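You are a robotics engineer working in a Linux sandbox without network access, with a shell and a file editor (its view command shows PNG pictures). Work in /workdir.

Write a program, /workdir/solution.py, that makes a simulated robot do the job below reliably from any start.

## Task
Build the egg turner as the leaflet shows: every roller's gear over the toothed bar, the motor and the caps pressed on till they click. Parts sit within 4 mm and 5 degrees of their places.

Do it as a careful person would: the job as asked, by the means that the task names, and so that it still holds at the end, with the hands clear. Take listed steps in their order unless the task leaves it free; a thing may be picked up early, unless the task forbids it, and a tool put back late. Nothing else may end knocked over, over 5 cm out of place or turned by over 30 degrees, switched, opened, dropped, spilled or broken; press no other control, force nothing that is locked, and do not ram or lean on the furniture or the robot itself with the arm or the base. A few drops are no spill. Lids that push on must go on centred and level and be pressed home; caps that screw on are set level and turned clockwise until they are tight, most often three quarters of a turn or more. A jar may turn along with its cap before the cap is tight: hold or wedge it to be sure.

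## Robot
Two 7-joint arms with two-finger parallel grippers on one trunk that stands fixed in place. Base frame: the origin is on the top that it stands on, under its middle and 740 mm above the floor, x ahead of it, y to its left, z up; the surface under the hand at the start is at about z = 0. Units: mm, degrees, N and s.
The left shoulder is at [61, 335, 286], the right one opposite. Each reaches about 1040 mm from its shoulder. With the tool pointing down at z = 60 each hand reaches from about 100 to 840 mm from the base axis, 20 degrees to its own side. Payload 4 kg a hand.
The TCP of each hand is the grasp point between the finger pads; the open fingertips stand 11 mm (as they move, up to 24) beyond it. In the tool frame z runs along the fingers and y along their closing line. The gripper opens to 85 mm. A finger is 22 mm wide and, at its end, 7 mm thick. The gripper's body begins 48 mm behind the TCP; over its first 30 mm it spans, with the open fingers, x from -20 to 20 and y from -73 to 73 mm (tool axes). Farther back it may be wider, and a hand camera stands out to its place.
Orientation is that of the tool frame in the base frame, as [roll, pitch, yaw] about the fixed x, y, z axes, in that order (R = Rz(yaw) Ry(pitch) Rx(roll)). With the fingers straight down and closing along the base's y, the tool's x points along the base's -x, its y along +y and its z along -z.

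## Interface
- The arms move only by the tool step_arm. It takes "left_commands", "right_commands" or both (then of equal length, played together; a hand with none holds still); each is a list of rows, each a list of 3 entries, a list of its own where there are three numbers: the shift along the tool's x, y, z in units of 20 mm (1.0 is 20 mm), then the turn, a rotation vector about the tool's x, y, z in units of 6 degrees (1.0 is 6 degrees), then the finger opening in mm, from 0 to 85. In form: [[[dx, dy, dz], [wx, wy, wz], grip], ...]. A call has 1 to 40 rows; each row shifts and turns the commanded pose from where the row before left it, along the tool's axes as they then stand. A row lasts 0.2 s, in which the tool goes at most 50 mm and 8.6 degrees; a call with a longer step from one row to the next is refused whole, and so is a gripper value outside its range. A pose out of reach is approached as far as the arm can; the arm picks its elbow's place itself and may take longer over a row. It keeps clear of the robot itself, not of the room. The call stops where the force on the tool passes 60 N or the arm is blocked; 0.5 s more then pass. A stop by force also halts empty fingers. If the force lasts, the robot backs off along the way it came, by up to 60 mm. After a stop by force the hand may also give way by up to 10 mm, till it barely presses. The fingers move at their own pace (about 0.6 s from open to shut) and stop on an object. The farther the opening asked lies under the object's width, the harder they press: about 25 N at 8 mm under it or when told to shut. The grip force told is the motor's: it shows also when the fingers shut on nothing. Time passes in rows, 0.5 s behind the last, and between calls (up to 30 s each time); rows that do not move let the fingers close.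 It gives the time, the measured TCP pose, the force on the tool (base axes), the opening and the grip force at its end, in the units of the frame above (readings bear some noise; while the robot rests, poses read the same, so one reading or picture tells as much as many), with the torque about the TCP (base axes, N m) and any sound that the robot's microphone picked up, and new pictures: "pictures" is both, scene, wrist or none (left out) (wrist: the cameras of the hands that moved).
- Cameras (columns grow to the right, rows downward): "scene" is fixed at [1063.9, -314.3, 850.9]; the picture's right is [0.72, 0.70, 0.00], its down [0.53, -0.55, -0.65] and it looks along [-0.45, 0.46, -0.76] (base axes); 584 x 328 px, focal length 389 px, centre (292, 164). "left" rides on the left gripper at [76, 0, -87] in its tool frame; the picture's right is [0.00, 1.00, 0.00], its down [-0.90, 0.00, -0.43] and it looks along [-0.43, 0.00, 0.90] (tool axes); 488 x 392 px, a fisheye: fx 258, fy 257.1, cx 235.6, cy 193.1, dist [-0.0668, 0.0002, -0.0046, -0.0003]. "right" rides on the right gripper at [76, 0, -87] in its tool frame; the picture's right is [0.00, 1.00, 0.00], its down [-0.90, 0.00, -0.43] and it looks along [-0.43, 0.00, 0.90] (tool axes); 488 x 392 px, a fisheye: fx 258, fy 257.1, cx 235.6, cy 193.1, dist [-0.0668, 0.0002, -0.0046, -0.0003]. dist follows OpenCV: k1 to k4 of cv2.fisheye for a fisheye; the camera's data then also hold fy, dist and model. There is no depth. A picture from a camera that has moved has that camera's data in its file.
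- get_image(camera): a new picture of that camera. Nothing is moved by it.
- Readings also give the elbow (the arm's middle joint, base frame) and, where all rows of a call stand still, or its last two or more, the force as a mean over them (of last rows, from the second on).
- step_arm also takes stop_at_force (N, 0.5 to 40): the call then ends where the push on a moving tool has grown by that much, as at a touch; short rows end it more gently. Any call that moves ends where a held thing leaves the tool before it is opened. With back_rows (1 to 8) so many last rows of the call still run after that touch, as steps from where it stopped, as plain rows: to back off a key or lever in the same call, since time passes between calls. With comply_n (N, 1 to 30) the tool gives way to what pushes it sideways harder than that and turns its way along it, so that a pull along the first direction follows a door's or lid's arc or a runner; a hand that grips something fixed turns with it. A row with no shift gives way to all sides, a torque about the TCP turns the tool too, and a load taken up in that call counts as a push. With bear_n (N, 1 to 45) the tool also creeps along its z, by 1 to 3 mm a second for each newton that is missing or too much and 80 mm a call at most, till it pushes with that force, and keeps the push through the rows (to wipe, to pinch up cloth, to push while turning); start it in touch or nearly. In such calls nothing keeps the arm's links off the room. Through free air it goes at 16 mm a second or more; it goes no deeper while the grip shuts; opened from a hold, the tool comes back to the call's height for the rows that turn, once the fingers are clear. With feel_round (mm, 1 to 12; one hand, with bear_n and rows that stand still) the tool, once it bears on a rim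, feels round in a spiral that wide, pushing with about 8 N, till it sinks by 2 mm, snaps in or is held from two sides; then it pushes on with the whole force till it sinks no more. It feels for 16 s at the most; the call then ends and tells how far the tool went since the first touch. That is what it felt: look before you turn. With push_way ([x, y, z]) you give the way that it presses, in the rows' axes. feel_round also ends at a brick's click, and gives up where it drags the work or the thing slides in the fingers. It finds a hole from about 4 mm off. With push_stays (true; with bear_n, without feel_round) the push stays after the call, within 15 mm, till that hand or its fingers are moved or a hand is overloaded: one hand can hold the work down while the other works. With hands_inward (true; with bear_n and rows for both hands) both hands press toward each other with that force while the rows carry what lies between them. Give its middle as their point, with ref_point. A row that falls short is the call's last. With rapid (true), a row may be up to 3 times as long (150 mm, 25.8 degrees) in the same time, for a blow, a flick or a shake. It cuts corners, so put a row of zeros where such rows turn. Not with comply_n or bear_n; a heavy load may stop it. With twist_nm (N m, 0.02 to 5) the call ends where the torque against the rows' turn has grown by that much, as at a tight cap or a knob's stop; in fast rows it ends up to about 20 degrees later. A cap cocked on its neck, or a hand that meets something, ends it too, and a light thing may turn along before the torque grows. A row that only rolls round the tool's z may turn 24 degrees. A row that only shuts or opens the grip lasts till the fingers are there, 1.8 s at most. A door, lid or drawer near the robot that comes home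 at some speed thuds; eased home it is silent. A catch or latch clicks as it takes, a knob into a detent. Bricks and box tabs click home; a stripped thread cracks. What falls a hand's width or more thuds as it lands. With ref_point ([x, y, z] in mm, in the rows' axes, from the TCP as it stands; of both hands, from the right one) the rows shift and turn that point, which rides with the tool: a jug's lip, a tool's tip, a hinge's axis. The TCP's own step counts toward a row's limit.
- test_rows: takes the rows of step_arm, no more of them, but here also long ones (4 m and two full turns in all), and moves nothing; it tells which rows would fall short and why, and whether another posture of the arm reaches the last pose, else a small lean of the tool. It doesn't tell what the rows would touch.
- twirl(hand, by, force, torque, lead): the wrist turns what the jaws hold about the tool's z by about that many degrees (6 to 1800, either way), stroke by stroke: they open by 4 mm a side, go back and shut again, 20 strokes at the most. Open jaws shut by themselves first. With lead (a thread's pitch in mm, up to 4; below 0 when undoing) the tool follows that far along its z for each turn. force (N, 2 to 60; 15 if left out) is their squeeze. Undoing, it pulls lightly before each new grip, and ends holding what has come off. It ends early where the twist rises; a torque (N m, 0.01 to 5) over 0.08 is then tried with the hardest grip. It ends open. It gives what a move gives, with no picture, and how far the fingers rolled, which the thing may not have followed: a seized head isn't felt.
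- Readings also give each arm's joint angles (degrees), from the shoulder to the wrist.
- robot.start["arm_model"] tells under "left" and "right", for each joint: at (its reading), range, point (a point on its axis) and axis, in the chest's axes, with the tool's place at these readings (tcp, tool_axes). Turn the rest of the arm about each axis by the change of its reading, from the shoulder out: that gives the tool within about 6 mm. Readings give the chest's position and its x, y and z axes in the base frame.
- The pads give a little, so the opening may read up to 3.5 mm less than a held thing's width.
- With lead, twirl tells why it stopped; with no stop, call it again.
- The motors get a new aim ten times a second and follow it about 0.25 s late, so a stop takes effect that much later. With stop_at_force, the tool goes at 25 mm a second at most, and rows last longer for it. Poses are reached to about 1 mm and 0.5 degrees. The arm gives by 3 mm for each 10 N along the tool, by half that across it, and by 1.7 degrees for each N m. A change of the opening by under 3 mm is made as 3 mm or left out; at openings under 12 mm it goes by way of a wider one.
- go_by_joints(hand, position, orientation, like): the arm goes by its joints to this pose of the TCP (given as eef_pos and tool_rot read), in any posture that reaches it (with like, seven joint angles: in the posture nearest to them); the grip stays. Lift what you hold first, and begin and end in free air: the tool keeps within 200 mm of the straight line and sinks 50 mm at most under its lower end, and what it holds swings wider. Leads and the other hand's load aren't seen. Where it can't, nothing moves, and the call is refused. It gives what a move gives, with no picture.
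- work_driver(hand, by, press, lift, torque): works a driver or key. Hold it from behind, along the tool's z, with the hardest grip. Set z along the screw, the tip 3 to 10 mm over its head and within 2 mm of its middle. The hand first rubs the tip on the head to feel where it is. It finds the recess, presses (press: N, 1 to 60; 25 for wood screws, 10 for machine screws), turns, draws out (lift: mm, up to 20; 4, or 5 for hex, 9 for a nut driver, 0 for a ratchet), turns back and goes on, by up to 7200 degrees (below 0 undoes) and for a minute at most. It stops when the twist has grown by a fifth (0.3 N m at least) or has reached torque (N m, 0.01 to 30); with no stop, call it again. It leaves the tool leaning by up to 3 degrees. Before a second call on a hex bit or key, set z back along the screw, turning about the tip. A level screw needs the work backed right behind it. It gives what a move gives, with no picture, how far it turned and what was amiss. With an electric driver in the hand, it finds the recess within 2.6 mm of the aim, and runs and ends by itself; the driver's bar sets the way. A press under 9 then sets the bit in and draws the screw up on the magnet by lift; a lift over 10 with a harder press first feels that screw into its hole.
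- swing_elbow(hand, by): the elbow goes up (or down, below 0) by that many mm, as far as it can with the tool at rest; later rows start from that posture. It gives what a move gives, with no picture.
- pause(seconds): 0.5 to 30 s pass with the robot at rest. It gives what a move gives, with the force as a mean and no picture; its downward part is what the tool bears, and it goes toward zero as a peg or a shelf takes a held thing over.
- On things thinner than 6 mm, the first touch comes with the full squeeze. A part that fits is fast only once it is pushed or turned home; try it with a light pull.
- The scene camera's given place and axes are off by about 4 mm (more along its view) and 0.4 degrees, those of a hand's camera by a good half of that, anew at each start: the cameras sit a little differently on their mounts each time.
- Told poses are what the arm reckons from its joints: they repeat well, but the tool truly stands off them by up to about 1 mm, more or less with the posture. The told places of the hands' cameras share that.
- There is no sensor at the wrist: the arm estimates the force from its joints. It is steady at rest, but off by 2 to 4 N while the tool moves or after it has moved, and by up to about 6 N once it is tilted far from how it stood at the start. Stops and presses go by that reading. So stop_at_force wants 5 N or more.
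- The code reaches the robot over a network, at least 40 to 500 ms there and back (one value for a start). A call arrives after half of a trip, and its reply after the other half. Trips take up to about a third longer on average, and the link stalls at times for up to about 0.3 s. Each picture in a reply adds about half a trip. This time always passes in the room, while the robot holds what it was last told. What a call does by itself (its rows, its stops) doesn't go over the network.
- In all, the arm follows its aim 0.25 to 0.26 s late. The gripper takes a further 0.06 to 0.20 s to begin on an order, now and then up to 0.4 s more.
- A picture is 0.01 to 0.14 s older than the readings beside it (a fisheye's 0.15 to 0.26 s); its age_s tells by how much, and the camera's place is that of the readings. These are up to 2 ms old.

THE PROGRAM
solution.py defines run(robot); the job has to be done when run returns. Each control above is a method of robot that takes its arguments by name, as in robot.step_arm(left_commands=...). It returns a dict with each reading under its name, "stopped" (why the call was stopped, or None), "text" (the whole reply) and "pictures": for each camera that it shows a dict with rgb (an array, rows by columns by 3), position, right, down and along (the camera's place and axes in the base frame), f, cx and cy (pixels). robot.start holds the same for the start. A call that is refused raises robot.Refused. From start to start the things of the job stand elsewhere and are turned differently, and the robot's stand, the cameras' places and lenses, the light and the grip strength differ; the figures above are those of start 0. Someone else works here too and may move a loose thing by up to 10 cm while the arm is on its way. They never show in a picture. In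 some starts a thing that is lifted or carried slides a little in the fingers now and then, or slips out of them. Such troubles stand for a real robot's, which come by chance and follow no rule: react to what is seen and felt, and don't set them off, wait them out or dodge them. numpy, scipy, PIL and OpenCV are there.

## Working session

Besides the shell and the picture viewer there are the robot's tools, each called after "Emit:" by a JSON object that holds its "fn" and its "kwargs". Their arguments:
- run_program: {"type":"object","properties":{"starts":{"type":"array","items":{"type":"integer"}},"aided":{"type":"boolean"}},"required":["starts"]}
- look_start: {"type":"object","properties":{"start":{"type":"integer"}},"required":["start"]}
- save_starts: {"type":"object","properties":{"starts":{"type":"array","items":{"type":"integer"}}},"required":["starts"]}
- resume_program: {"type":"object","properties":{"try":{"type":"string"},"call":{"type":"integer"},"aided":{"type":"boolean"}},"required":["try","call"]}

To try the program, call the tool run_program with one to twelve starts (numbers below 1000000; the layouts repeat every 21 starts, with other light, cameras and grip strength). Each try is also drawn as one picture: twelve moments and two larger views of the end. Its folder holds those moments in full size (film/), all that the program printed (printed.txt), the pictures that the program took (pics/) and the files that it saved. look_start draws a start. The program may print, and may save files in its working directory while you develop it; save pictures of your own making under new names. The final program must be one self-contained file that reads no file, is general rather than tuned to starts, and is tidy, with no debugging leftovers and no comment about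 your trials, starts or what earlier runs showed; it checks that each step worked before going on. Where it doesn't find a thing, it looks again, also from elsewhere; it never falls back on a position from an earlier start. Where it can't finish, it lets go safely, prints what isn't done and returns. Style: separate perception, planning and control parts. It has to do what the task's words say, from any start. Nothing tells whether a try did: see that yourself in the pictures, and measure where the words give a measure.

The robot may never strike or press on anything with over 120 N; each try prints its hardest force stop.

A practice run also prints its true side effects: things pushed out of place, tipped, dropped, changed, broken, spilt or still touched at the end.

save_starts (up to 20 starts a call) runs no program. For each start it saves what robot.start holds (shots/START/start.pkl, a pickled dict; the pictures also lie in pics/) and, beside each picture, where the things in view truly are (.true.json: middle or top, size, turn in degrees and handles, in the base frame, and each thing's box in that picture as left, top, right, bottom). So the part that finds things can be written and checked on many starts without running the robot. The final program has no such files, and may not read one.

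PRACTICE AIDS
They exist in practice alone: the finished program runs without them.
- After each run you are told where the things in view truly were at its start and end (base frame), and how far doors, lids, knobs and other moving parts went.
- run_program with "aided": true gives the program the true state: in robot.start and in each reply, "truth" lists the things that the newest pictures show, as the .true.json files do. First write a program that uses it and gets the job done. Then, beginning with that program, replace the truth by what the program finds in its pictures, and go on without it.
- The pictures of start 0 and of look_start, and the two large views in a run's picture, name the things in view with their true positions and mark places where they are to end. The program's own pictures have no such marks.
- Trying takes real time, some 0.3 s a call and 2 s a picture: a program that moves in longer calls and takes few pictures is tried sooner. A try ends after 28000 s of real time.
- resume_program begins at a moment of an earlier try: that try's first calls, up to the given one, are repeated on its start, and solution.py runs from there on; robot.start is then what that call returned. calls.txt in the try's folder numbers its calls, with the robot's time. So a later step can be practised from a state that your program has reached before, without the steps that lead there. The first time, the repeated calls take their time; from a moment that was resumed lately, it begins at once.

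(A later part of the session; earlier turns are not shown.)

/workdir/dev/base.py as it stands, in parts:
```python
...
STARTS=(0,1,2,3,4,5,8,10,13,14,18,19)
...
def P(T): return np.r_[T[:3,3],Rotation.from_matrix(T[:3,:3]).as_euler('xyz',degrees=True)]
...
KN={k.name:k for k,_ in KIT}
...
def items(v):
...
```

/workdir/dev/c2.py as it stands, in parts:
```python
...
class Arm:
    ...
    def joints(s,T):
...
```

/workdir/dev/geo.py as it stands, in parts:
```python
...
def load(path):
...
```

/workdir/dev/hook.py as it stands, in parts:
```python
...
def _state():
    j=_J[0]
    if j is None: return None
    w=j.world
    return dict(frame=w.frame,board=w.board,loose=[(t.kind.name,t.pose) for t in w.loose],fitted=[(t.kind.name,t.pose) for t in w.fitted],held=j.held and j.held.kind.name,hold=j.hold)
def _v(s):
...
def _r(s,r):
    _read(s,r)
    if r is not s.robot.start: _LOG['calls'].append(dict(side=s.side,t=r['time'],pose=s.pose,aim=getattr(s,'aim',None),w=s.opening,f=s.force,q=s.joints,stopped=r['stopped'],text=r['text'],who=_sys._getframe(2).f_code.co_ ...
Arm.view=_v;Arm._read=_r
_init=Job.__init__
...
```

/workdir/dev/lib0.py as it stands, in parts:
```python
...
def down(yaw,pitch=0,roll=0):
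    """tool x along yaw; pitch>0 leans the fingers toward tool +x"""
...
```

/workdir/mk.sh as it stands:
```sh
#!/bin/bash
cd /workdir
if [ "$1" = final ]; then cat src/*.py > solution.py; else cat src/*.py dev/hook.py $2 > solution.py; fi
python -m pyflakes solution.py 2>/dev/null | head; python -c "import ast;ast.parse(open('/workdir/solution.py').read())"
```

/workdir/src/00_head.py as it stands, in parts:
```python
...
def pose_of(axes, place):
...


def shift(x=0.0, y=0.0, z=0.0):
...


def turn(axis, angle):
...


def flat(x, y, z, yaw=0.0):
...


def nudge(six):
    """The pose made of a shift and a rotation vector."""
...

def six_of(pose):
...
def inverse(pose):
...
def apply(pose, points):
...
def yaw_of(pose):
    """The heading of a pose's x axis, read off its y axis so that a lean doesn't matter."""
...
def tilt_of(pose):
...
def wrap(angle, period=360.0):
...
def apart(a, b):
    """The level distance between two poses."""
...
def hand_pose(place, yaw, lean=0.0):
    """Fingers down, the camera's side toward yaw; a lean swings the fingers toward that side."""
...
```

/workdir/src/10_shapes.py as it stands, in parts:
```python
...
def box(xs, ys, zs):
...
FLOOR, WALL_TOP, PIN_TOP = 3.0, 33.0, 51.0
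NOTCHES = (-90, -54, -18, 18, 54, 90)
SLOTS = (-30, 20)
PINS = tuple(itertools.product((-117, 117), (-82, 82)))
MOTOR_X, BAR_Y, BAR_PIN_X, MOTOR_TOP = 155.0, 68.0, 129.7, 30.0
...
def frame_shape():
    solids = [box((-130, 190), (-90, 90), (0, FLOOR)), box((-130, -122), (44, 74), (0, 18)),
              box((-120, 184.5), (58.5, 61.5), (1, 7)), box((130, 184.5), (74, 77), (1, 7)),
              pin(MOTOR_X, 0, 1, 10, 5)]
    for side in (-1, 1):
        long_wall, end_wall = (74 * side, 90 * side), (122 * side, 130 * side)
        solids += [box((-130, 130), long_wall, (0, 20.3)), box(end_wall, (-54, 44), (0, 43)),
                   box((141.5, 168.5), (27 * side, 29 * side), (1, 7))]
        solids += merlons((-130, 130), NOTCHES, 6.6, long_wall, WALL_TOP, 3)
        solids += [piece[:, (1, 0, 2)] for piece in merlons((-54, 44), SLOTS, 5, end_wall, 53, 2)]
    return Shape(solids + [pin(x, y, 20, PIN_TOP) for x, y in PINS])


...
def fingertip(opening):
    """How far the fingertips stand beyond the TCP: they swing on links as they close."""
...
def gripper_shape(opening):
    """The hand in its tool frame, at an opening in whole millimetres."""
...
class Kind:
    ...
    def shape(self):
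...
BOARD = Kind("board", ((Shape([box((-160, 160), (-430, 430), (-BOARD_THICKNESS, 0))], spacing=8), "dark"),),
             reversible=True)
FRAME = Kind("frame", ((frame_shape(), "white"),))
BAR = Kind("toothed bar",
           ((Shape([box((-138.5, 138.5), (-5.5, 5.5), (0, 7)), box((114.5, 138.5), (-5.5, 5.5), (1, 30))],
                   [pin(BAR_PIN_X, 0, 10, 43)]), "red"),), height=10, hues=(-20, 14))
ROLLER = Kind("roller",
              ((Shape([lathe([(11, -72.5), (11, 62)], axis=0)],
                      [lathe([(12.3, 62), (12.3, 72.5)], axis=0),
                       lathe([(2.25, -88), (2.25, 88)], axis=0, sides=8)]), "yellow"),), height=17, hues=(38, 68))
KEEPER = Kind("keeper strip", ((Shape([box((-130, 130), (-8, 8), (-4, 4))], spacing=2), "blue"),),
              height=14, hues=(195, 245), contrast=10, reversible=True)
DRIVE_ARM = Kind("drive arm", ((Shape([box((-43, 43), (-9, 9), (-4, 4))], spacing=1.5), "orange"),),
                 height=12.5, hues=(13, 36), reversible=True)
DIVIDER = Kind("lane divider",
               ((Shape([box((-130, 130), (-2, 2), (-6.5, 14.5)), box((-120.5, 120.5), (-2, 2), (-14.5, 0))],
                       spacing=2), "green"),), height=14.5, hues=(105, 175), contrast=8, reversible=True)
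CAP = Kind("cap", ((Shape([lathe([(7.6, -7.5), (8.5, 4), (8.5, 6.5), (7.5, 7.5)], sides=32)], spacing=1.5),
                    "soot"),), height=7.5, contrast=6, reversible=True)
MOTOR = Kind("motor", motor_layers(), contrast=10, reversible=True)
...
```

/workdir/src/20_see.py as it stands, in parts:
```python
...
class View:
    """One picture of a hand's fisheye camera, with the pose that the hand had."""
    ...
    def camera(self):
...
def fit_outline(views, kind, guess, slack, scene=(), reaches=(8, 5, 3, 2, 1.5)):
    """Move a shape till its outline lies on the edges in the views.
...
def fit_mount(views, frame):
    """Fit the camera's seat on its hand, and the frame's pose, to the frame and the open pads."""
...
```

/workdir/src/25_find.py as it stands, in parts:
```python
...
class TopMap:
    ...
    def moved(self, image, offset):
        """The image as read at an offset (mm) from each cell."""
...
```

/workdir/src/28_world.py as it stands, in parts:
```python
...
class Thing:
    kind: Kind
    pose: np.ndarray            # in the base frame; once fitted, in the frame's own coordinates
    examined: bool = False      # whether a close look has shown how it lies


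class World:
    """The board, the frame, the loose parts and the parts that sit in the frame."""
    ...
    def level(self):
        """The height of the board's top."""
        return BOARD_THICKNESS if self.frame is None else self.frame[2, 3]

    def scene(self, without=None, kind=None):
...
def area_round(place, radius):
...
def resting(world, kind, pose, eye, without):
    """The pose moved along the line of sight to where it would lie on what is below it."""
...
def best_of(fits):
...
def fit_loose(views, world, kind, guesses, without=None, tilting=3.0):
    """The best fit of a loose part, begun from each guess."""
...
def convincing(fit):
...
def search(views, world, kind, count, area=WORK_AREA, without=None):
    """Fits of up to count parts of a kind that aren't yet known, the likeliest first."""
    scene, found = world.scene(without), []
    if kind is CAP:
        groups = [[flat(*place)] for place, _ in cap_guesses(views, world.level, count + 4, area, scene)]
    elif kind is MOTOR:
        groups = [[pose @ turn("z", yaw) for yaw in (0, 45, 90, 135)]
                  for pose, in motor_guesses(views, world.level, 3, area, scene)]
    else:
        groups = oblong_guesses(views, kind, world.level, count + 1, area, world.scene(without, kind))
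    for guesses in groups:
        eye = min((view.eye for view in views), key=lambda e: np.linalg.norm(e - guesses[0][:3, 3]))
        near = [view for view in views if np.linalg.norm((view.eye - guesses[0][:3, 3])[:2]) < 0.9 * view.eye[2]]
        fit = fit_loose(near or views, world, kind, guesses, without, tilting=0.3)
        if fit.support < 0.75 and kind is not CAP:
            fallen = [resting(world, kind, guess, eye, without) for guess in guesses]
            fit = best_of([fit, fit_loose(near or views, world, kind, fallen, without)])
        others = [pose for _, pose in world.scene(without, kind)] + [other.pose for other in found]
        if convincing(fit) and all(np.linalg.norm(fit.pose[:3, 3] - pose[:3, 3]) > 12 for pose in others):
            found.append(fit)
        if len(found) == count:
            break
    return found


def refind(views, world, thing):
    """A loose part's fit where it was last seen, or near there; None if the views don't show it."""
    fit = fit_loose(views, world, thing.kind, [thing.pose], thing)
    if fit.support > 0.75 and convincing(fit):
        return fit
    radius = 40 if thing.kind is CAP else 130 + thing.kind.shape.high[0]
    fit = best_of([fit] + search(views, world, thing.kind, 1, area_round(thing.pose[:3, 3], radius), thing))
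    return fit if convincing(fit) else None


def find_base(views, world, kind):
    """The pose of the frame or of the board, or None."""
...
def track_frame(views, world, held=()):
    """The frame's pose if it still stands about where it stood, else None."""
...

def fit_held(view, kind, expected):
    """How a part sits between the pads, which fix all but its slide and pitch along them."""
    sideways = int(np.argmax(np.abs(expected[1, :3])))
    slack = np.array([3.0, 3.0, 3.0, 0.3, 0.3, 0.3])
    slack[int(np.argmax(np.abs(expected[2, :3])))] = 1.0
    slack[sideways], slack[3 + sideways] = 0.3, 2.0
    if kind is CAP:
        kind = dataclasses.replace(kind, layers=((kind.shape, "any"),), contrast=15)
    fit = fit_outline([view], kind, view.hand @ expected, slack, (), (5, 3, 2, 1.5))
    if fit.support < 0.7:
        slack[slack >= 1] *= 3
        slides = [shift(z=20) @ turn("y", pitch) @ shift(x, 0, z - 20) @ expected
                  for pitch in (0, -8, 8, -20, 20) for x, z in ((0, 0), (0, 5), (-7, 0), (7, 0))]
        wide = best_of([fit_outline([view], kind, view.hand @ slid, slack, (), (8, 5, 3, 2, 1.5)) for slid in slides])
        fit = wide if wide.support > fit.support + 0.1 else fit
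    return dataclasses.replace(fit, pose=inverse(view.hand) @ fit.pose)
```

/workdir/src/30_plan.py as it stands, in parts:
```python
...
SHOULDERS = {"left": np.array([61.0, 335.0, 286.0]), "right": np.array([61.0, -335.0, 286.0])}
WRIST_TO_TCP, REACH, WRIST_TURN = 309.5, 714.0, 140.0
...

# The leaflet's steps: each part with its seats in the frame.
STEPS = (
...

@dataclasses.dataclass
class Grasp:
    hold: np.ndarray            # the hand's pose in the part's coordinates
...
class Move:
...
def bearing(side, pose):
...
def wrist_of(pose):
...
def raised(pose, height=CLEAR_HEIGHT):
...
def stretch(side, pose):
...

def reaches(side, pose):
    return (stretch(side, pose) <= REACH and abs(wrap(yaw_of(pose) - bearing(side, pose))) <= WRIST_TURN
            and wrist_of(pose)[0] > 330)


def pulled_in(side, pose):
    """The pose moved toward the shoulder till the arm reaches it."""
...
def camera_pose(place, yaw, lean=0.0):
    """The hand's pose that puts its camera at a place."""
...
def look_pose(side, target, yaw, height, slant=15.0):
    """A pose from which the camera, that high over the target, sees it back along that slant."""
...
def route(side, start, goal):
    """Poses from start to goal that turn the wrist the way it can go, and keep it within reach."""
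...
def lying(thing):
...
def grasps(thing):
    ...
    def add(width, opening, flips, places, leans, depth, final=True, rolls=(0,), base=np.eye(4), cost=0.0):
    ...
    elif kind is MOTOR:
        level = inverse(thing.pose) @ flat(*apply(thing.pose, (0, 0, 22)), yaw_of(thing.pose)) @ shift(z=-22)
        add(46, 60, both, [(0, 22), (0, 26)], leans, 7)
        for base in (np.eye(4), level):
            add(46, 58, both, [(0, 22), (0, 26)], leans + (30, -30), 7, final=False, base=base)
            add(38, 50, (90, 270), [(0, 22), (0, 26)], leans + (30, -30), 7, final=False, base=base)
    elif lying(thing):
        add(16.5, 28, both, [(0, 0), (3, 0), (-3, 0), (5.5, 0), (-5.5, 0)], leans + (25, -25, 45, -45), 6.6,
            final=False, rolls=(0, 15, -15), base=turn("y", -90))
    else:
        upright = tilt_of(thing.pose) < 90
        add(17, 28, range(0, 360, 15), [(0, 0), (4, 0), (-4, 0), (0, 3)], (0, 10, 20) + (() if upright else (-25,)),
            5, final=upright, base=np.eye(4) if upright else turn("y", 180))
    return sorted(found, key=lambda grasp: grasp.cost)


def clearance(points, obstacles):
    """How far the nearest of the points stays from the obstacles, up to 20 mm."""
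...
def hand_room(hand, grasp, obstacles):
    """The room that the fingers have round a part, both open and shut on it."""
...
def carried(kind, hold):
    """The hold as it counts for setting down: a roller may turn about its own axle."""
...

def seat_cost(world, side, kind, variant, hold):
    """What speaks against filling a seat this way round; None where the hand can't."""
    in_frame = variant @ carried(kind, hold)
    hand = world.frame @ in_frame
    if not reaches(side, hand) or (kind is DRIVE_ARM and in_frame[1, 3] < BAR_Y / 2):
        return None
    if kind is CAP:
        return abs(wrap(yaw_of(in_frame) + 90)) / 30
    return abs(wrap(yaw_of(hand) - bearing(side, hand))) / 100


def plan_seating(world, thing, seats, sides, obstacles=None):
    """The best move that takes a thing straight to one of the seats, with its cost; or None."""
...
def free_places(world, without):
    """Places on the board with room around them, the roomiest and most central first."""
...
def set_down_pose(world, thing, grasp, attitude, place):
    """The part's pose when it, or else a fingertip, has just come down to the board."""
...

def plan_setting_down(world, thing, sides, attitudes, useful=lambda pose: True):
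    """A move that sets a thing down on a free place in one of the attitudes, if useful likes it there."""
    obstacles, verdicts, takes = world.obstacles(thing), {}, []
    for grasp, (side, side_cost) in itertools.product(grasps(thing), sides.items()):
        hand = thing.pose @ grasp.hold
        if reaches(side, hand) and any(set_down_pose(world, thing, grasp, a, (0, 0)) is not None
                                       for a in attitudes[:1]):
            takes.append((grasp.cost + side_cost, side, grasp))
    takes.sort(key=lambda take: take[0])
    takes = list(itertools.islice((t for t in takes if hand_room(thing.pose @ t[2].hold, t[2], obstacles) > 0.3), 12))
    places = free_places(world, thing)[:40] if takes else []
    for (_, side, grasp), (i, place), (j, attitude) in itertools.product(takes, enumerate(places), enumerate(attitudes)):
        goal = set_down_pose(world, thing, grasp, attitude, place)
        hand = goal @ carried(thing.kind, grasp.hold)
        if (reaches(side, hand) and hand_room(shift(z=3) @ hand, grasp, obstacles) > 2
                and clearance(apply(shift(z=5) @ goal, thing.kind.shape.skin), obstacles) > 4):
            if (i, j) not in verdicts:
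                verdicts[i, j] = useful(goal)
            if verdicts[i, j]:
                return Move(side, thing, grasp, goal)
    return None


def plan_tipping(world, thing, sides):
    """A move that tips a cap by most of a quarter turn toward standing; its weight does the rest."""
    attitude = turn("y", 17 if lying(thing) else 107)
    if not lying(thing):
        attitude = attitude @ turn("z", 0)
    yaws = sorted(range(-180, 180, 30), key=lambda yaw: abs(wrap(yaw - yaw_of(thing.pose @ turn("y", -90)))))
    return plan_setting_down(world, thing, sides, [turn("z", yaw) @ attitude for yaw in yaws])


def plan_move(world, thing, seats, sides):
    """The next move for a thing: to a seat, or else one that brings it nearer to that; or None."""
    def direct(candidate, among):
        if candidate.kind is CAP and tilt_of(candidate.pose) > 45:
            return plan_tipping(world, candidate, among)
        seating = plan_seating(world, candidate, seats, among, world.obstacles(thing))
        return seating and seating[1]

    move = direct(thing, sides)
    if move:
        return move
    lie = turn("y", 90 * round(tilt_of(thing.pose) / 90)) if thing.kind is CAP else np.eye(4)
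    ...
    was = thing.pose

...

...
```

View /workdir/v/a.png

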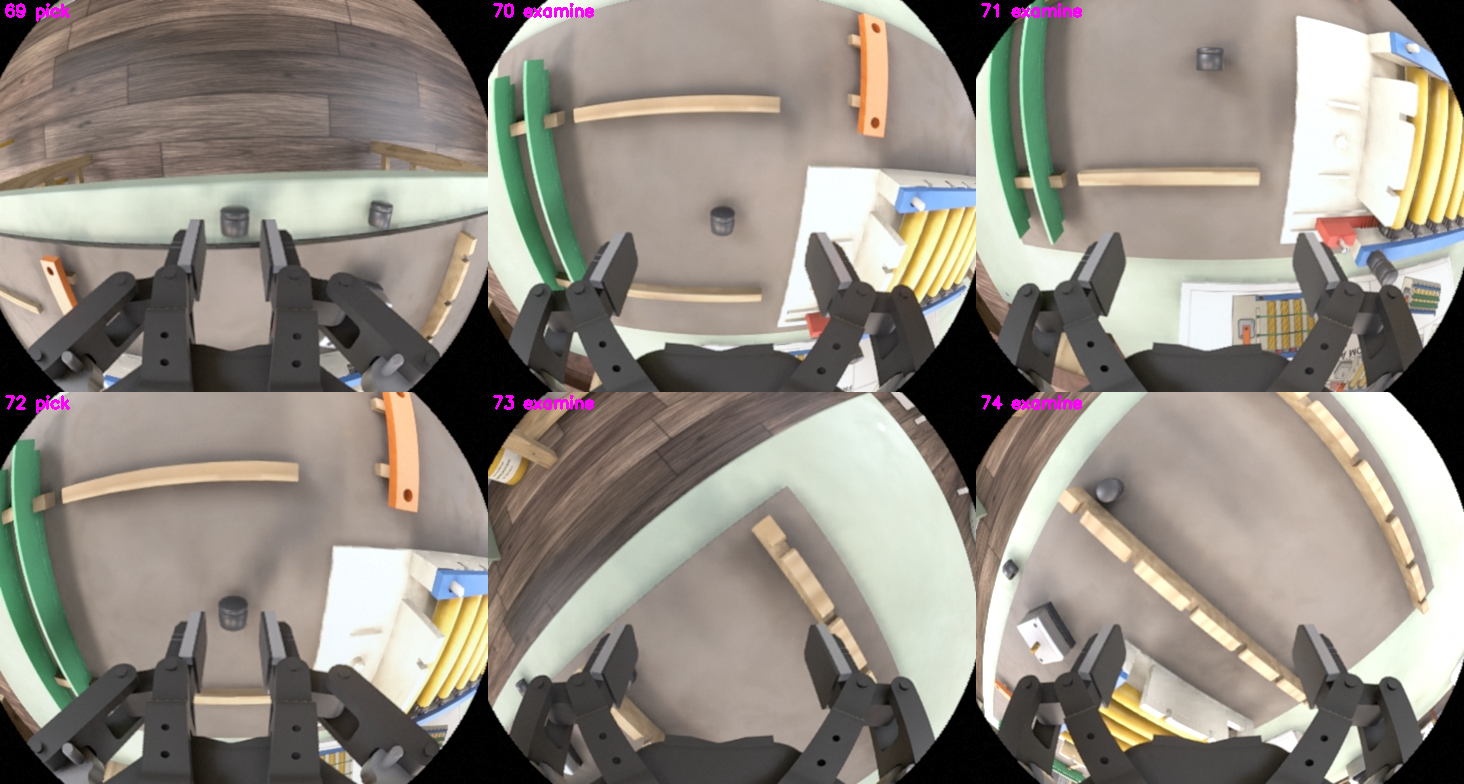

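```bash
cd /workdir; cat > src/40_control.py <<'EOF'
# ======================================================================================
# Control
# ======================================================================================

STIFFNESS = 2.1                 # of an arm that presses down, in N per mm


class Trouble(Exception):
    """A step didn't go as planned; the job backs off, looks and tries again."""


class Arm:
    """One arm with its gripper and its camera."""

    def __init__(self, robot, side):
        self.robot, self.side = robot, side
        self.grip, self.clicks = 85.0, 0
        self._read(robot.start)
        picture = robot.start["pictures"][side]
        axes = Rotation.from_matrix(np.transpose([picture[k] for k in ("right", "down", "along")])).as_matrix()
        self.mount = inverse(self.pose) @ pose_of(axes, picture["position"])

    def _read(self, reply):
        self.reply = reply
        rotation = Rotation.from_euler("xyz", reply[self.side + "_tool_rot"], degrees=True)
        self.pose = pose_of(rotation.as_matrix(), reply[self.side + "_eef_pos"])
        self.opening = reply[self.side + "_grip_width"]
        self.force = np.asarray(reply[self.side + "_force"], float)
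        self.joints = np.asarray(reply[self.side + "_joint angles"], float)
        sounds = [line for line in reply["text"].lower().splitlines() if line.startswith("heard")]
        self.clicks += any(word in line for line in sounds for word in ("click", "snap"))

    def _rows(self, way, pace):
        rows, last = [], self.pose
        for pose in way:
            step = six_of(inverse(last) @ pose)
            count = max(1, int(np.ceil(max(np.linalg.norm(step[:3]) / pace, np.linalg.norm(step[3:]) / 8.4))))
            for k in range(count):
                along = nudge(step * k / count)[:3, :3].T @ step[:3]
                rows.append([(along / count / 20).tolist(), (step[3:] / count / 6).tolist(), self.grip])
            last = pose
        return rows

    def move(self, *way, grip=None, still=0, pace=48.0, **options):
        """Go through the poses in straight lines. Tells why the robot stopped, if it did."""
        self.grip = self.grip if grip is None else float(np.clip(grip, 0, 85))
        rows = self._rows(way, pace) + [[[0, 0, 0], [0, 0, 0], self.grip]] * still
        while rows:
            batch, rows = rows[:40], rows[40:]
            wanted = {k: v for k, v in options.items() if k != "pictures" or not rows}
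            try:
                self._read(self.robot.step_arm(**{self.side + "_commands": batch}, **wanted))
            except self.robot.Refused as refusal:
                raise Trouble(f"the {self.side} arm refused a move: {refusal}") from refusal
            if self.reply["stopped"]:
                return self.reply["stopped"]
        return None

    def miss(self, goal):
        """How far the tool is from a goal; a degree counts as two millimetres."""
        return float(np.linalg.norm(six_of(inverse(goal) @ self.pose) * (1, 1, 1, 2, 2, 2)))

    def go(self, *way, **options):
        """A move through free air, which has to arrive."""
        stopped = self.move(*way, **options)
        if way and not stopped and 5 < self.miss(way[-1]) < 30:
            stopped = self.move(way[-1], **options)
        if stopped or (way and self.miss(way[-1]) > 6):
            raise Trouble(f"the {self.side} arm didn't arrive: {stopped or 'it fell short'}")

    def settle(self, goal):
        """Go to a goal nearby as exactly as the arm can."""
        for _ in range(3):
            self.go(goal, still=1, pace=8)
            if apart(self.pose, goal) < 0.35:
                break

    def travel(self, goal, **options):
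        """Up, across at a clear height and down again."""
        start, end = raised(self.pose), raised(goal)
        way = [start, start] if start[2, 3] > self.pose[2, 3] + 1 else []
        way += route(self.side, start, end)
        self.go(*way, *([end, goal] if end[2, 3] > goal[2, 3] + 1 else []), **options)

    def view(self):
        return View(self.reply["pictures"][self.side], self.pose, self.mount, self.opening)

    def look(self, goal=None, direct=False, **options):
        """Come to rest, at a goal if there is one, and take a picture."""
        if goal is None or direct:
            self.go(*([] if goal is None else [goal]), still=3, pictures="wrist", **options)
        else:
            self.travel(goal, still=3, pictures="wrist", **options)
        return self.view()

    def unwind(self, goal):
        """Go to a pose by the joints, into the plain posture with the elbow up."""
        sign, outward = (-1 if self.side == "left" else 1), bearing(self.side, goal)
        like = [sign * outward, 25, 0, 90, 0, 65, sign * wrap(yaw_of(goal) - outward)]
        orientation = Rotation.from_matrix(goal[:3, :3]).as_euler("xyz", degrees=True)
        try:
            self._read(self.robot.go_by_joints(hand=self.side, position=goal[:3, 3].tolist(),
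                                               orientation=orientation.tolist(), like=like))
        except self.robot.Refused as refusal:
            raise Trouble(f"the {self.side} arm can't change its posture: {refusal}") from refusal

    @property
    def park_pose(self):
        return hand_pose((480, 480 if self.side == "left" else -480, 280), 0)

    def feel(self, goal, force=6.0, pace=4.0, **options):
        """Move slowly toward a goal till something is touched. Tells how far over the goal it ended."""
        self.move(goal, stop_at_force=force, pace=pace, still=1, **options)
        return self.pose[2, 3] - goal[2, 3]

    def press(self, forces, **options):
        """Bear down with one force after the other till a click is heard; then ease off."""
        clicks = self.clicks
        for force in forces:
            stopped = self.move(still=8, bear_n=force, push_way=(-self.pose[2, :3]).tolist(), **options)
            if stopped or self.clicks > clicks:
                break
        self.move(shift(z=max(0.0, self.force[2] - 3) / STIFFNESS) @ self.pose, pace=5)
EOF
cat > src/50_job.py <<'EOF'
# ======================================================================================
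# The job
# ======================================================================================

SURVEY = (("right", -200), ("right", 40), ("left", 480), ("left", 260))
KIT = ((BAR, 1), (ROLLER, 6), (KEEPER, 2), (DIVIDER, 2), (DRIVE_ARM, 1), (MOTOR, 1), (CAP, 4))
# How high over its seat a part is still free of it.
ENTRY = {BAR: 12, ROLLER: 28, KEEPER: 22, CAP: 14, MOTOR: 12, DRIVE_ARM: 18, DIVIDER: 23}
TROUBLES_PER_STEP = 10


class Job:
    """Works through the leaflet's steps with one arm at a time, while the other waits aside."""

    def __init__(self, robot):
        self.arms = {side: Arm(robot, side) for side in SHOULDERS}
        self.world, self.active = World(), None
        self.task = self.hold = None    # the move under way, and its part's pose in the hand
        self.misses = self.surveys = 0

    @property
    def held(self):
        return self.task and self.task.thing

    # ---- Arms -------------------------------------------------------------------------

    def use(self, side):
        """Give one arm the work space, after the other has left it."""
        arm = self.arms[side]
        if self.active not in (None, arm):
            self.active.travel(self.active.park_pose)
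        self.active = arm
        if abs(arm.joints[2]) > 70 and self.held is None:
            arm.go(raised(arm.pose, 230))
            arm.unwind(arm.park_pose)
        return arm

    def sides(self):
        return {side: 0.0 if arm is self.active else 1.5 for side, arm in self.arms.items()}

    # ---- Looking ----------------------------------------------------------------------

    def get_ready(self):
        """Bring both arms into a plain posture, and find the cameras' seats and the kit."""
        for arm in self.arms.values():
            arm.unwind(arm.park_pose)
        views = []
        for side in ("right", "left"):
            arm = self.use(side)
            own = [arm.look(camera_pose((610, y, 380), 0, 12), grip=85) for s, y in SURVEY if s == side]
            self.calibrate(arm, views + own)
            for view in own:
                view.mount = arm.mount
            views += own
        self.take_stock(views)

    def calibrate(self, arm, views):
        frame = find_base(views, self.world, FRAME)
        if frame is None:
            raise Trouble("the frame isn't in sight")
        middle = frame[:3, 3] + (0, 0, 120)
        poses = [hand_pose(middle, yaw) for yaw in (-60, 20, 100)] + [camera_pose(middle + (-100, 0, 130), 0, 35)]
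        close = [arm.look(pulled_in(arm.side, pose)) for pose in poses]
        arm.mount, self.world.frame = fit_mount(close, frame)

    def take_stock(self, views):
        """Find the frame, the board and all loose parts anew."""
        world = self.world
        world.loose = []
        for kind in (FRAME, BOARD):
            pose = find_base(views, world, kind)
            if pose is None:
                raise Trouble(f"the {kind.name} isn't in sight")
            setattr(world, kind.name, pose)
        for kind, count in KIT:
            count -= sum(thing.kind is kind for thing in world.fitted + [self.held] if thing)
            world.loose += [Thing(kind, fit.pose) for fit in (search(views, world, kind, count) if count else [])]

    def survey(self):
        """Look over the whole table again, each time from other places."""
        x, dy, height = ((610, 0, 380), (660, -90, 300), (560, 90, 300))[self.surveys % 3]
        self.surveys += 1
        stations = SURVEY if self.active.side == "right" else SURVEY[:1:-1] + SURVEY[1::-1]
        self.take_stock([self.use(side).look(pulled_in(side, camera_pose((x, y + dy, height), 0, 12)), grip=85)
                         for side, y in stations])

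    def examine(self, thing, side, yaw):
        """Look closely at a loose part, and follow it if it has been moved."""
        arm, small = self.use(side), thing.kind in (CAP, MOTOR)
        for _ in range(3):
            target = thing.pose[:3, 3]
            stations = ((150, 32), (160, -5)) if small else ((230, 20),)
            views = [arm.look(look_pose(side, target, yaw, *station), grip=85) for station in stations]
            fit = refind(views, self.world, thing)
            if fit is None:
                views.append(arm.look(look_pose(side, target, bearing(side, thing.pose), 300, 10)))
                fit = refind(views, self.world, thing)
            if fit is None:
                break
            thing.pose = fit.pose
            if np.linalg.norm(fit.pose[:3, 3] - target) < 25:
                return views
        self.world.loose.remove(thing)
        raise Trouble(f"a {thing.kind.name} isn't where it was")

    def watch_frame(self, view):
        """Bring the frame's pose up to date, with a wider look if it has been moved."""
        arm, world = self.active, self.world
        held = [] if self.held is None else [(self.held.kind.shape, view.hand @ self.hold)]
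        pose = track_frame([view], world, held)
        if pose is not None:
            world.frame = pose
            return
        above = camera_pose(world.frame[:3, 3] + (50, 0, 340), 0, 5)
        pose = find_base([arm.look(pulled_in(arm.side, above))], world, FRAME)
        if pose is not None:
            world.frame = pose
        raise Trouble("the frame has been moved")

    def watch_held(self, view):
        """Bring the held part's pose in the hand up to date."""
        fit = fit_held(view, self.held.kind, self.hold, self.world.scene())
        print("  held", round(fit.support, 2), fit.seen, six_of(fit.pose @ inverse(self.hold)))
        if fit.support < 0.4:
            raise Trouble(f"the {self.held.kind.name} isn't in the hand as it was")
        self.hold = fit.pose

    def check(self, thing):
        """Look whether a part sits in its seat; if it doesn't, it counts as loose again."""
        arm, world = self.active, self.world
        seat, views = world.frame @ thing.pose, []
        for height, slant in ((200, 25), (180, -5)):
            views.append(arm.look(look_pose(arm.side, seat[:3, 3], yaw_of(arm.pose), height, slant), grip=85))
            self.watch_frame(views[-1])
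            fit = fit_seated(views, world, thing)
            off = offset(thing.kind, fit.pose, world.frame @ thing.seat)
            print("  check", thing.kind.name, round(fit.support, 2), fit.seen, six_of(inverse(world.frame @ thing.seat) @ fit.pose), round(off, 1))
            if convincing(fit) and off < SEAT_TOLERANCE:
                thing.pose = shift(x=(inverse(world.frame) @ fit.pose)[0, 3] - thing.seat[0, 3]) @ thing.seat
                return
        world.unfit(thing, fit.pose)
        raise Trouble(f"a {thing.kind.name} doesn't sit in its place")

    # ---- Handling ---------------------------------------------------------------------

    def choose(self, kind, seats):
        """Pick the next loose part, look at it and plan its move."""
        world = self.world
        things = [thing for thing in world.loose if thing.kind is kind]
        plans = [plan for thing in things for plan in [plan_seating(world, thing, seats, self.sides())] if plan]
        if plans:
            move = min(plans, key=lambda plan: plan[0])[1]
            thing, side, yaw = move.thing, move.side, yaw_of(move.thing.pose @ move.grasp.hold)
        else:
            thing = things[-1]
            side = min(SHOULDERS, key=lambda s: np.linalg.norm(thing.pose[:3, 3] - SHOULDERS[s]))
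            yaw = bearing(side, thing.pose)
        views = self.examine(thing, side, yaw)
        move = plan_move(world, thing, seats, self.sides())
        if move and move.side != side:
            views = self.examine(thing, move.side, yaw_of(thing.pose @ move.grasp.hold))
            move = plan_move(world, thing, seats, {move.side: 0.0, side: 50.0})
        if move is None:
            world.loose.remove(thing)
            raise Trouble(f"there is no way to take the {kind.name}")
        return move, views

    def pick(self, move, views):
        """Look once more from just over the part, take it and lift it."""
        arm, thing, grasp = self.use(move.side), move.thing, move.grasp
        top = apply(thing.pose, thing.kind.shape.corners)[:, 2].max()
        hand = thing.pose @ grasp.hold
        rise = top + 8 - apply(hand, gripper_shape(int(grasp.opening)).corners)[:, 2].min()
        view = arm.look(shift(z=rise) @ hand, grip=grasp.opening)
        pose = confirm(views, view, self.world, thing)
        if pose is None:
            raise Trouble(f"the {thing.kind.name} has been moved")
        thing.pose, hand = pose, pose @ grasp.hold
        arm.settle(shift(z=rise - 3) @ hand)
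        if arm.feel(hand) > 2.5:
            raise Trouble(f"the fingers met something over the {thing.kind.name}")
        hold = inverse(arm.pose) @ thing.pose
        arm.move(grip=0, still=1)
        if not grasp.width - 4.5 < arm.opening < grasp.width + 3:
            arm.move(grip=max(grasp.opening, arm.opening + 6), still=1)
            raise Trouble(f"the fingers didn't shut on the {thing.kind.name}")
        self.task, self.hold, self.misses = move, gripped(thing.kind, grasp, hold), 0
        self.world.loose.remove(thing)
        arm.go(shift(z=20) @ arm.pose, pace=7)

    def let_go(self, opening):
        """Open a little and draw the fingers straight up."""
        arm, thing, self.task = self.active, self.held, None
        thing.pose = arm.pose @ self.hold
        self.world.loose.append(thing)
        arm.move(grip=opening, still=1)
        arm.move(shift(z=25) @ arm.pose, pace=8)

    def set_down(self, goal):
        arm, thing, hand = self.active, self.held, goal @ inverse(self.hold)
        arm.travel(shift(z=15) @ hand)
        arm.feel(hand, pace=2.5)
        self.let_go(self.task.grasp.opening)
        if thing.kind is CAP and tilt_of(thing.pose) < 45:
            thing.pose = flat(*thing.pose[:2, 3], self.world.level + CAP.height)

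    def line_up(self, goal, lift, direct):
        """Hold the part that high over a place in the frame, and look at both."""
        hand = self.world.frame @ goal @ inverse(self.hold)
        if not reaches(self.active.side, hand, margin=8):
            self.misses = 2
            raise Trouble(f"the {self.held.kind.name} can't be brought to its place as it is held")
        view = self.active.look(shift(z=lift) @ hand, direct)
        self.watch_held(view)
        self.watch_frame(view)

    def lower(self, goal):
        """Bring the held part down into its seat. Tells how high over that it came to rest."""
        arm, kind = self.active, self.held.kind
        self.line_up(goal, 70 - apply(goal, kind.shape.corners)[:, 2].min(), direct=False)
        self.line_up(shift(y=-2.5 if kind is BAR else 0) @ goal, ENTRY[kind], direct=True)
        hand = self.world.frame @ goal @ inverse(self.hold)
        arm.settle(shift(z=ENTRY[kind] - 2) @ hand)
        gap = arm.feel(shift(z=-0.5) @ hand, pace=2.5) - 0.5
        print("  down", kind.name, (arm.pose - hand)[:3, 3], arm.force, arm.reply["stopped"] is not None)
        return gap

    def press_home(self, thing):
        """Press a cap or the motor with the fingertips. Tells whether it has clicked or is down."""
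        arm, clicks = self.active, self.active.clicks
        opening, top = (20, MOTOR_TOP) if thing.kind is MOTOR else (0, CAP.shape.high[2])
        place = apply(self.world.frame @ thing.seat, (0, 0, top + fingertip(opening)))
        hand = hand_pose(place, yaw_of(arm.pose))
        arm.go(shift(z=30) @ hand)
        arm.go(shift(z=14) @ hand, grip=opening, still=5)
        arm.feel(shift(z=-3) @ hand)
        print("  touch", arm.pose[2, 3] - place[2])
        arm.press((25, 35, 45))
        gap = arm.pose[2, 3] - place[2]
        print("  pushed", gap, arm.clicks - clicks, arm.force)
        arm.move(shift(z=25) @ arm.pose, pace=8)
        return arm.clicks > clicks or abs(gap) < 1.5

    def insert(self):
        """Put the held part into its seat, press it on if it is to click, and check it."""
        arm, move, world = self.active, self.task, self.world
        thing, clicks, snaps = move.thing, arm.clicks, move.thing.kind in (CAP, MOTOR)
        gap = self.lower(move.goal)
        if snaps:
            if gap > 5.5:
                arm.press((10,), feel_round=3)
            if arm.clicks == clicks:
                arm.press((14, 20, 26))
            print("  pressed", arm.clicks - clicks, (arm.pose @ self.hold - world.frame @ move.goal)[:3, 3], arm.force)
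        elif gap < 3:
            self.watch_held(arm.look())
            gap = offset(thing.kind, arm.pose @ self.hold, world.frame @ move.goal)
            print("  gap", gap)
        if not snaps and gap > 3:
            raise Trouble(f"the {thing.kind.name} didn't go down into its place")
        self.let_go(move.grasp.width + (5 if thing.kind is ROLLER else 8))
        world.fit(thing, move.seat)
        self.check(thing)
        if snaps and arm.clicks == clicks and not self.press_home(thing):
            world.unfit(thing, world.frame @ thing.pose)
            raise Trouble(f"the {thing.kind.name} didn't click")

    def recover(self):
        """After a trouble: get the hand clear, and find out whether it still holds its part."""
        arm, move = self.active, self.task
        if move:
            self.misses += 1
            if arm.opening < max(move.grasp.width - 4.5, 1.5):
                self.let_go(move.grasp.opening)
                move.thing.pose = fallen(self.world, move.thing)
        arm.move(shift(z=15) @ arm.pose, pace=5)
        arm.move(raised(arm.pose))

    # ---- Steps ------------------------------------------------------------------------

    def advance(self, kind, seats):
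        """Bring one part of a kind into a seat, or nearer to that."""
        if self.task is None:
            if not any(thing.kind is kind for thing in self.world.loose):
                self.survey()
            if not any(thing.kind is kind for thing in self.world.loose):
                raise Trouble(f"no {kind.name} is in sight")
            self.pick(*self.choose(kind, seats))
        if self.task.seat is None:
            self.set_down(self.task.goal)
        elif self.misses < 3:
            self.insert()
        else:
            self.set_down(plan_putting_aside(self.world, self.task, self.hold))

    def build(self, kind):
        """Do one step of the leaflet."""
        troubles = 0
        for _ in range(40):
            seats = open_seats(self.world, kind)
            if not seats:
                return
            try:
                if kind is DRIVE_ARM and self.task is None:
                    self.check(next(thing for thing in self.world.fitted if thing.kind is BAR))
                    seats = open_seats(self.world, kind)
                self.advance(kind, seats)
            except Trouble as trouble:
                print(f"Trouble: {trouble}.")
                troubles += 1
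                self.recover()
                if troubles > TROUBLES_PER_STEP:
                    break
        raise Trouble(f"the {kind.name} couldn't be fitted")

    def run(self):
        self.get_ready()
        for kind in SEATS:
            self.build(kind)
        self.active.travel(self.active.park_pose)


def run(robot):
    Job(robot).run()


EOF
python - <<'EOF'
import re
def sub(f,a,b,n=1):
    s=open(f).read();assert a in s,(f,a);open(f,'w').write(s.replace(a,b,n))
W='/workdir/src/28_world.py';Pn='/workdir/src/30_plan.py';S='/workdir/src/10_shapes.py'
sub(S,"box((-130, 190), (-90, 90), (0, FLOOR))","box((-130, 190), (-90, 90), (0, FLOOR))")
sub(W,"""    pose: np.ndarray            # in the base frame; once fitted, in the frame's own coordinates
    examined: bool = False      # whether a close look has shown how it lies
""","""    pose: np.ndarray            # in the base frame; once fitted, in the frame's own coordinates
    seat: np.ndarray = None     # the place in the frame that it fills
""")
sub(W,"""else self.frame[2, 3]
""","""else self.frame[2, 3] - 1.0

    def fit(self, thing, seat):
        self.loose.remove(thing)
        self.fitted.append(thing)
        thing.pose = thing.seat = seat

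    def unfit(self, thing, pose):
        self.fitted.remove(thing)
        self.loose.append(thing)
        thing.pose, thing.seat = pose, None
""")
sub(W,"""    radius = 40 if thing.kind is CAP else 130 + thing.kind.shape.high[0]
    fit = best_of([fit] + search(views, world, thing.kind, 1, area_round(thing.pose[:3, 3], radius), thing))
    return fit if convincing(fit) else None
""","""    area = area_round(thing.pose[:3, 3], 130 + thing.kind.shape.high[0])
    fit = best_of([fit] + search(views, world, thing.kind, 1, area, thing))
    return fit if convincing(fit) else None


def confirm(views, last, world, thing):
    \"\"\"A part's pose from all the views, if the last of them still shows it there; else None.\"\"\"
    slack = (2, 2, 1, 0.01, 0.01, 0.01) if thing.kind is CAP else (2, 2, 1, 0.3, 0.5, 1)
    scene = world.scene(thing)
    if fit_outline([last], thing.kind, thing.pose, slack, scene, (4, 2, 1.5)).support < 0.4:
        return None
    return fit_outline(views + [last], thing.kind, thing.pose, slack, scene, (3, 2, 1.5)).pose


def fallen(world, thing):
    \"\"\"Where a part that has left the hand may have come to lie.\"\"\"
    pose = flat(*thing.pose[:3, 3], yaw_of(thing.pose))
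    return resting(world, thing.kind, pose, pose[:3, 3] + (0, 0, 100), thing)


def fit_seated(views, world, thing):
    \"\"\"The fit of a part that should sit in the frame.\"\"\"
    slack = (2, 2, 2, 0.01, 0.01, 0.01) if thing.kind is CAP else (3, 3, 2, 0.3, 2, 2)
    return fit_outline(views, thing.kind, world.frame @ thing.pose, slack, world.scene(thing), (5, 3, 2, 1.5))


def offset(kind, pose, seat):
    \"\"\"How far the worse end of a part is from where it belongs.\"\"\"
    ends = [(x, 0, 0) for x in (kind.shape.low[0], kind.shape.high[0])]
    return float(np.linalg.norm(apply(pose, ends) - apply(seat, ends), axis=1).max())
""")
sub(W,"""            fallen = [resting(world, kind, guess, eye, without) for guess in guesses]
            fit = best_of([fit, fit_loose(near or views, world, kind, fallen, without)])""","""            lowered = [resting(world, kind, guess, eye, without) for guess in guesses]
            fit = best_of([fit, fit_loose(near or views, world, kind, lowered, without)])""")
sub(W,"def fit_held(view, kind, expected):","def fit_held(view, kind, expected, scene):")
sub(W,"""        kind = dataclasses.replace(kind, layers=((kind.shape, "any"),), contrast=15)
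    fit = fit_outline([view], kind, view.hand @ expected, slack, (), (5, 3, 2, 1.5))""","""        kind, slack[3:] = dataclasses.replace(kind, layers=((kind.shape, "any"),), contrast=15), 0.3
    fit = fit_outline([view], kind, view.hand @ expected, slack, scene, (5, 3, 2, 1.5))""")
sub(W,"view.hand @ slid, slack, (), (8, 5, 3, 2, 1.5))","view.hand @ slid, slack, scene, (8, 5, 3, 2, 1.5))")
s=open(Pn).read()
a=s.index("# The leaflet's steps");b=s.index("@dataclasses.dataclass\nclass Grasp")
s=s[:a]+'''STEEPEST_LEAN = 51.0
SEAT_TOLERANCE = 3.2

# The leaflet's steps in their order: each part with its seats in the frame.
SEATS = {
    BAR: [flat(MOTOR_X - BAR_PIN_X, BAR_Y, FLOOR)],
    ROLLER: [flat(x, 0, 22.55, 90) for x in NOTCHES[::-1]],
    KEEPER: [flat(0, y, WALL_TOP + 4) for y in (82, -82)],
    CAP: [flat(x, y, WALL_TOP + 8 + 7.5) for x, y in PINS[::-1]],
    MOTOR: [flat(MOTOR_X, 0, FLOOR)],
    DRIVE_ARM: [flat(MOTOR_X, BAR_Y / 2, FLOOR + MOTOR_TOP + 4, 90)],
    DIVIDER: [flat(0, y, 49.5) for y in SLOTS[::-1]],
}


def open_seats(world, kind):
    """The seats that may be filled next. The drive arm's follows the pin of the bar."""
    taken = [thing.seat for thing in world.fitted if thing.kind is kind]
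    seats = [seat for seat in SEATS[kind] if all(apart(seat, other) > 10 for other in taken)]
    if kind is DRIVE_ARM and seats:
        bar = next(thing for thing in world.fitted if thing.kind is BAR)
        aside = apply(bar.pose, (BAR_PIN_X, 0, 0))[0] - MOTOR_X
        return [shift(x=aside / 2) @ seats[0] @ turn("z", -np.degrees(aside / BAR_Y))]
    return seats if kind is CAP else seats[:1]


'''+s[b:]
s=s.replace('''def reaches(side, pose):
    return (stretch(side, pose) <= REACH and abs(wrap(yaw_of(pose) - bearing(side, pose))) <= WRIST_TURN
            and wrist_of(pose)[0] > 330)
''','''def reaches(side, pose, margin=0.0):
    """Whether an arm gets to a pose, with its wrist clear of the leaflet behind the board."""
    x, _, z = wrist_of(pose)
    return (stretch(side, pose) <= REACH + margin and x + margin > 330 + max(0.0, 330 - z)
            and abs(wrap(yaw_of(pose) - bearing(side, pose))) <= WRIST_TURN + margin
            and 180 - tilt_of(pose) <= STEEPEST_LEAN + margin)
''')
s=s.replace('''            final=False, rolls=(0, 15, -15), base=turn("y", -90))
''','''            final=False, rolls=(0, 15, -15), base=turn("y", -90))
        add(15, 25, (90, 270), [(0, 0), (4, 0), (-4, 0)], leans + (30, 45), 6.6, final=False,
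            base=turn("y", -90), cost=3)
''')
s=s.replace('''def seat_cost(''','''def gripped(kind, grasp, before):
    """A part's pose in the hand once the pads have squared it, from its pose there before they shut."""
    planned = inverse(grasp.hold)
    slid = shift(before[0, 3] - planned[0, 3], 0, before[2, 3] - planned[2, 3]) @ planned
    return inverse(carried(kind, inverse(slid)))


def seat_cost(''')
s=s.replace('''        if reaches(side, hand) and any(set_down_pose(world, thing, grasp, a, (0, 0)) is not None
                                       for a in attitudes[:1]):''','''        if (reaches(side, hand) and 180 - tilt_of(attitudes[0] @ grasp.hold) <= STEEPEST_LEAN
                and set_down_pose(world, thing, grasp, attitudes[0], (0, 0)) is not None):''')
s=s.replace('''    if not lying(thing):
        attitude = attitude @ turn("z", 0)
''','')
s=s.replace('''def plan_move(''','''def plan_putting_aside(world, move, hold):
    """Where to set down a part that is held badly; at the worst, where it was taken."""
    thing, obstacles = move.thing, world.obstacles()
    grasp = dataclasses.replace(move.grasp, hold=inverse(hold))
    for place, yaw in itertools.product(free_places(world, None)[:40], range(0, 360, 30)):
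        goal = set_down_pose(world, thing, grasp, turn("z", yaw_of(thing.pose) + yaw), place)
        if goal is not None and has_room(move.side, thing, grasp, goal, obstacles):
            return goal
    return thing.pose


def plan_move(''')
s=s.replace('''        hand = goal @ carried(thing.kind, grasp.hold)
        if (reaches(side, hand) and hand_room(shift(z=3) @ hand, grasp, obstacles) > 2
                and clearance(apply(shift(z=5) @ goal, thing.kind.shape.skin), obstacles) > 4):
''','''        if has_room(side, thing, grasp, goal, obstacles):
''')
s=s.replace('''def plan_setting_down(''','''def has_room(side, thing, grasp, goal, obstacles):
    """Whether a hand can set a thing down at a goal without touching anything else."""
    hand = goal @ carried(thing.kind, grasp.hold)
    return (reaches(side, hand) and hand_room(shift(z=3) @ hand, grasp, obstacles) > 2
            and clearance(apply(shift(z=5) @ goal, thing.kind.shape.skin), obstacles) > 4)


def plan_setting_down(''')
open(Pn,'w').write(s)
H='/workdir/dev/hook.py'
sub(H,"aim=getattr(s,'aim',None)","aim=getattr(s,'_goal',None)")
sub(H,"Arm.view=_v;","""_mv=Arm.move
def _m(s,*way,**k):
    s._goal=way[-1] if way else s.pose
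    return _mv(s,*way,**k)
Arm.move=_m;Arm.view=_v;""")
sub(H,"who=_sys._getframe(2).f_code.co_name+'<'+_sys._getframe(3).f_code.co_name","who=_sys._getframe(3).f_code.co_name+'<'+_sys._getframe(4).f_code.co_name")
sub(H,"held=j.held and j.held.kind.name","held=j.held and j.held.kind.name")
EOF
cd dev; cat > plan_t.py <<'EOF'
from base import *
import warnings;warnings.simplefilter('ignore')
W=pickle.load(open('worlds.pkl','rb'))
for st in [int(a) for a in sys.argv[1:]] or STARTS:
    w=World();w.frame,w.board,L=W[st];w.loose=[Thing(KN[n],p) for n,p in L];act='left';out=[];t0=time.time()
    for kind in SEATS:
        n=0
        while open_seats(w,kind) and n<14:
            n+=1;sides={s:0. if s==act else 1.5 for s in SHOULDERS};ss=open_seats(w,kind)
            things=[t for t in w.loose if t.kind is kind];plans=[p for t in things for p in [plan_seating(w,t,ss,sides)] if p]
            if not things: break
            th=min(plans,key=lambda p:p[0])[1].thing if plans else things[-1]
            m=plan_move(w,th,ss,sides)
            if m is None: out.append('NONE '+kind.name+str(P(th.pose)));break
            act=m.side;h=th.pose@m.grasp.hold
            if m.seat is None:
                out.append('%s>%s%s(%d,%d|%d,%d)'%(kind.name[0],act[0],np.round(m.goal[:2,3]).astype(int),yaw_of(h),180-tilt_of(h),yaw_of(m.goal@m.grasp.hold),180-tilt_of(m.goal@m.grasp.hold)));th.pose=m.goal if tilt_of(m.goal)>45 or kind is not CAP else flat(*m.goal[:2,3],w.level+7.5)
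                w.loose.remove(th);w.loose.append(th)
            else:
                if m.grasp.cost>0: out.append('%s%s%.0f'%(kind.name[0].upper(),act[0],m.grasp.cost))
                w.fit(th,m.seat)
    print(st,' '.join(out),'%.0fs'%(time.time()-t0))
EOF
python plan_t.py
```

```text
0 Rl1 Cl1 c>l[580 400](-7,10|0,9) c>l[580 400](0,24|-59,47) c>l[580 400](0,10|0,9) c>l[580 400](0,24|-59,47) Dl1 2s
1 Cl2 1s
2 Cl1 Cl2 c>l[581 401](0,19|0,20) c>l[581 401](-89,24|-90,47) 2s
3 Rl1 Rl2 Rr1 Cl1 Cl1 c>l[630 350](-46,0|-60,0) c>l[630 350](119,24|89,47) Cl1 m>l[630 350](-64,30|-59,30) Dl1 2s
4 Cl1 Dl1 1s
5 Cl1 Cl1 Cr1 Dl1 1s
8 c>l[581 401](-1,10|0,9) c>l[581 401](0,24|-59,47) Dl1 2s
10 Cl2 c>l[580 400](-3,9|0,9) c>l[580 400](0,24|-59,47) Ml1 2s
13 Rl1 Ml2 Dl1 1s
14 NONE cap[750.63 374.88   9.58 -44.57  90.     0.  ] 1s
18 c>l[581 400](-5,10|0,9) c>l[581 400](0,24|-59,47) Dl1 1s
19 Cl1 Ml1 Dl1 1s
```

```bash
cd /workdir; python - <<'EOF'
Pn='/workdir/src/30_plan.py'
s=open(Pn).read()
s=s.replace("add(15, 25, (90, 270), [(0, 0), (4, 0), (-4, 0)], leans + (30, 45), 6.6, final=False,","add(15, 25, (90, 270), [(0, 0), (4, 0), (-4, 0), (0, 4), (0, 8.3)], leans + (30, 45), 6.6, final=False,")
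open(Pn,'w').write(s)
EOF
cd dev; python plan_t.py 14; cd ..; ./mk.sh
```

```text
14 c>l[581 400](134,0|119,0) c>l[581 400](29,24|59,47) c>l[581 400](0,10|0,9) c>l[581 400](0,24|-59,47) 3s
```

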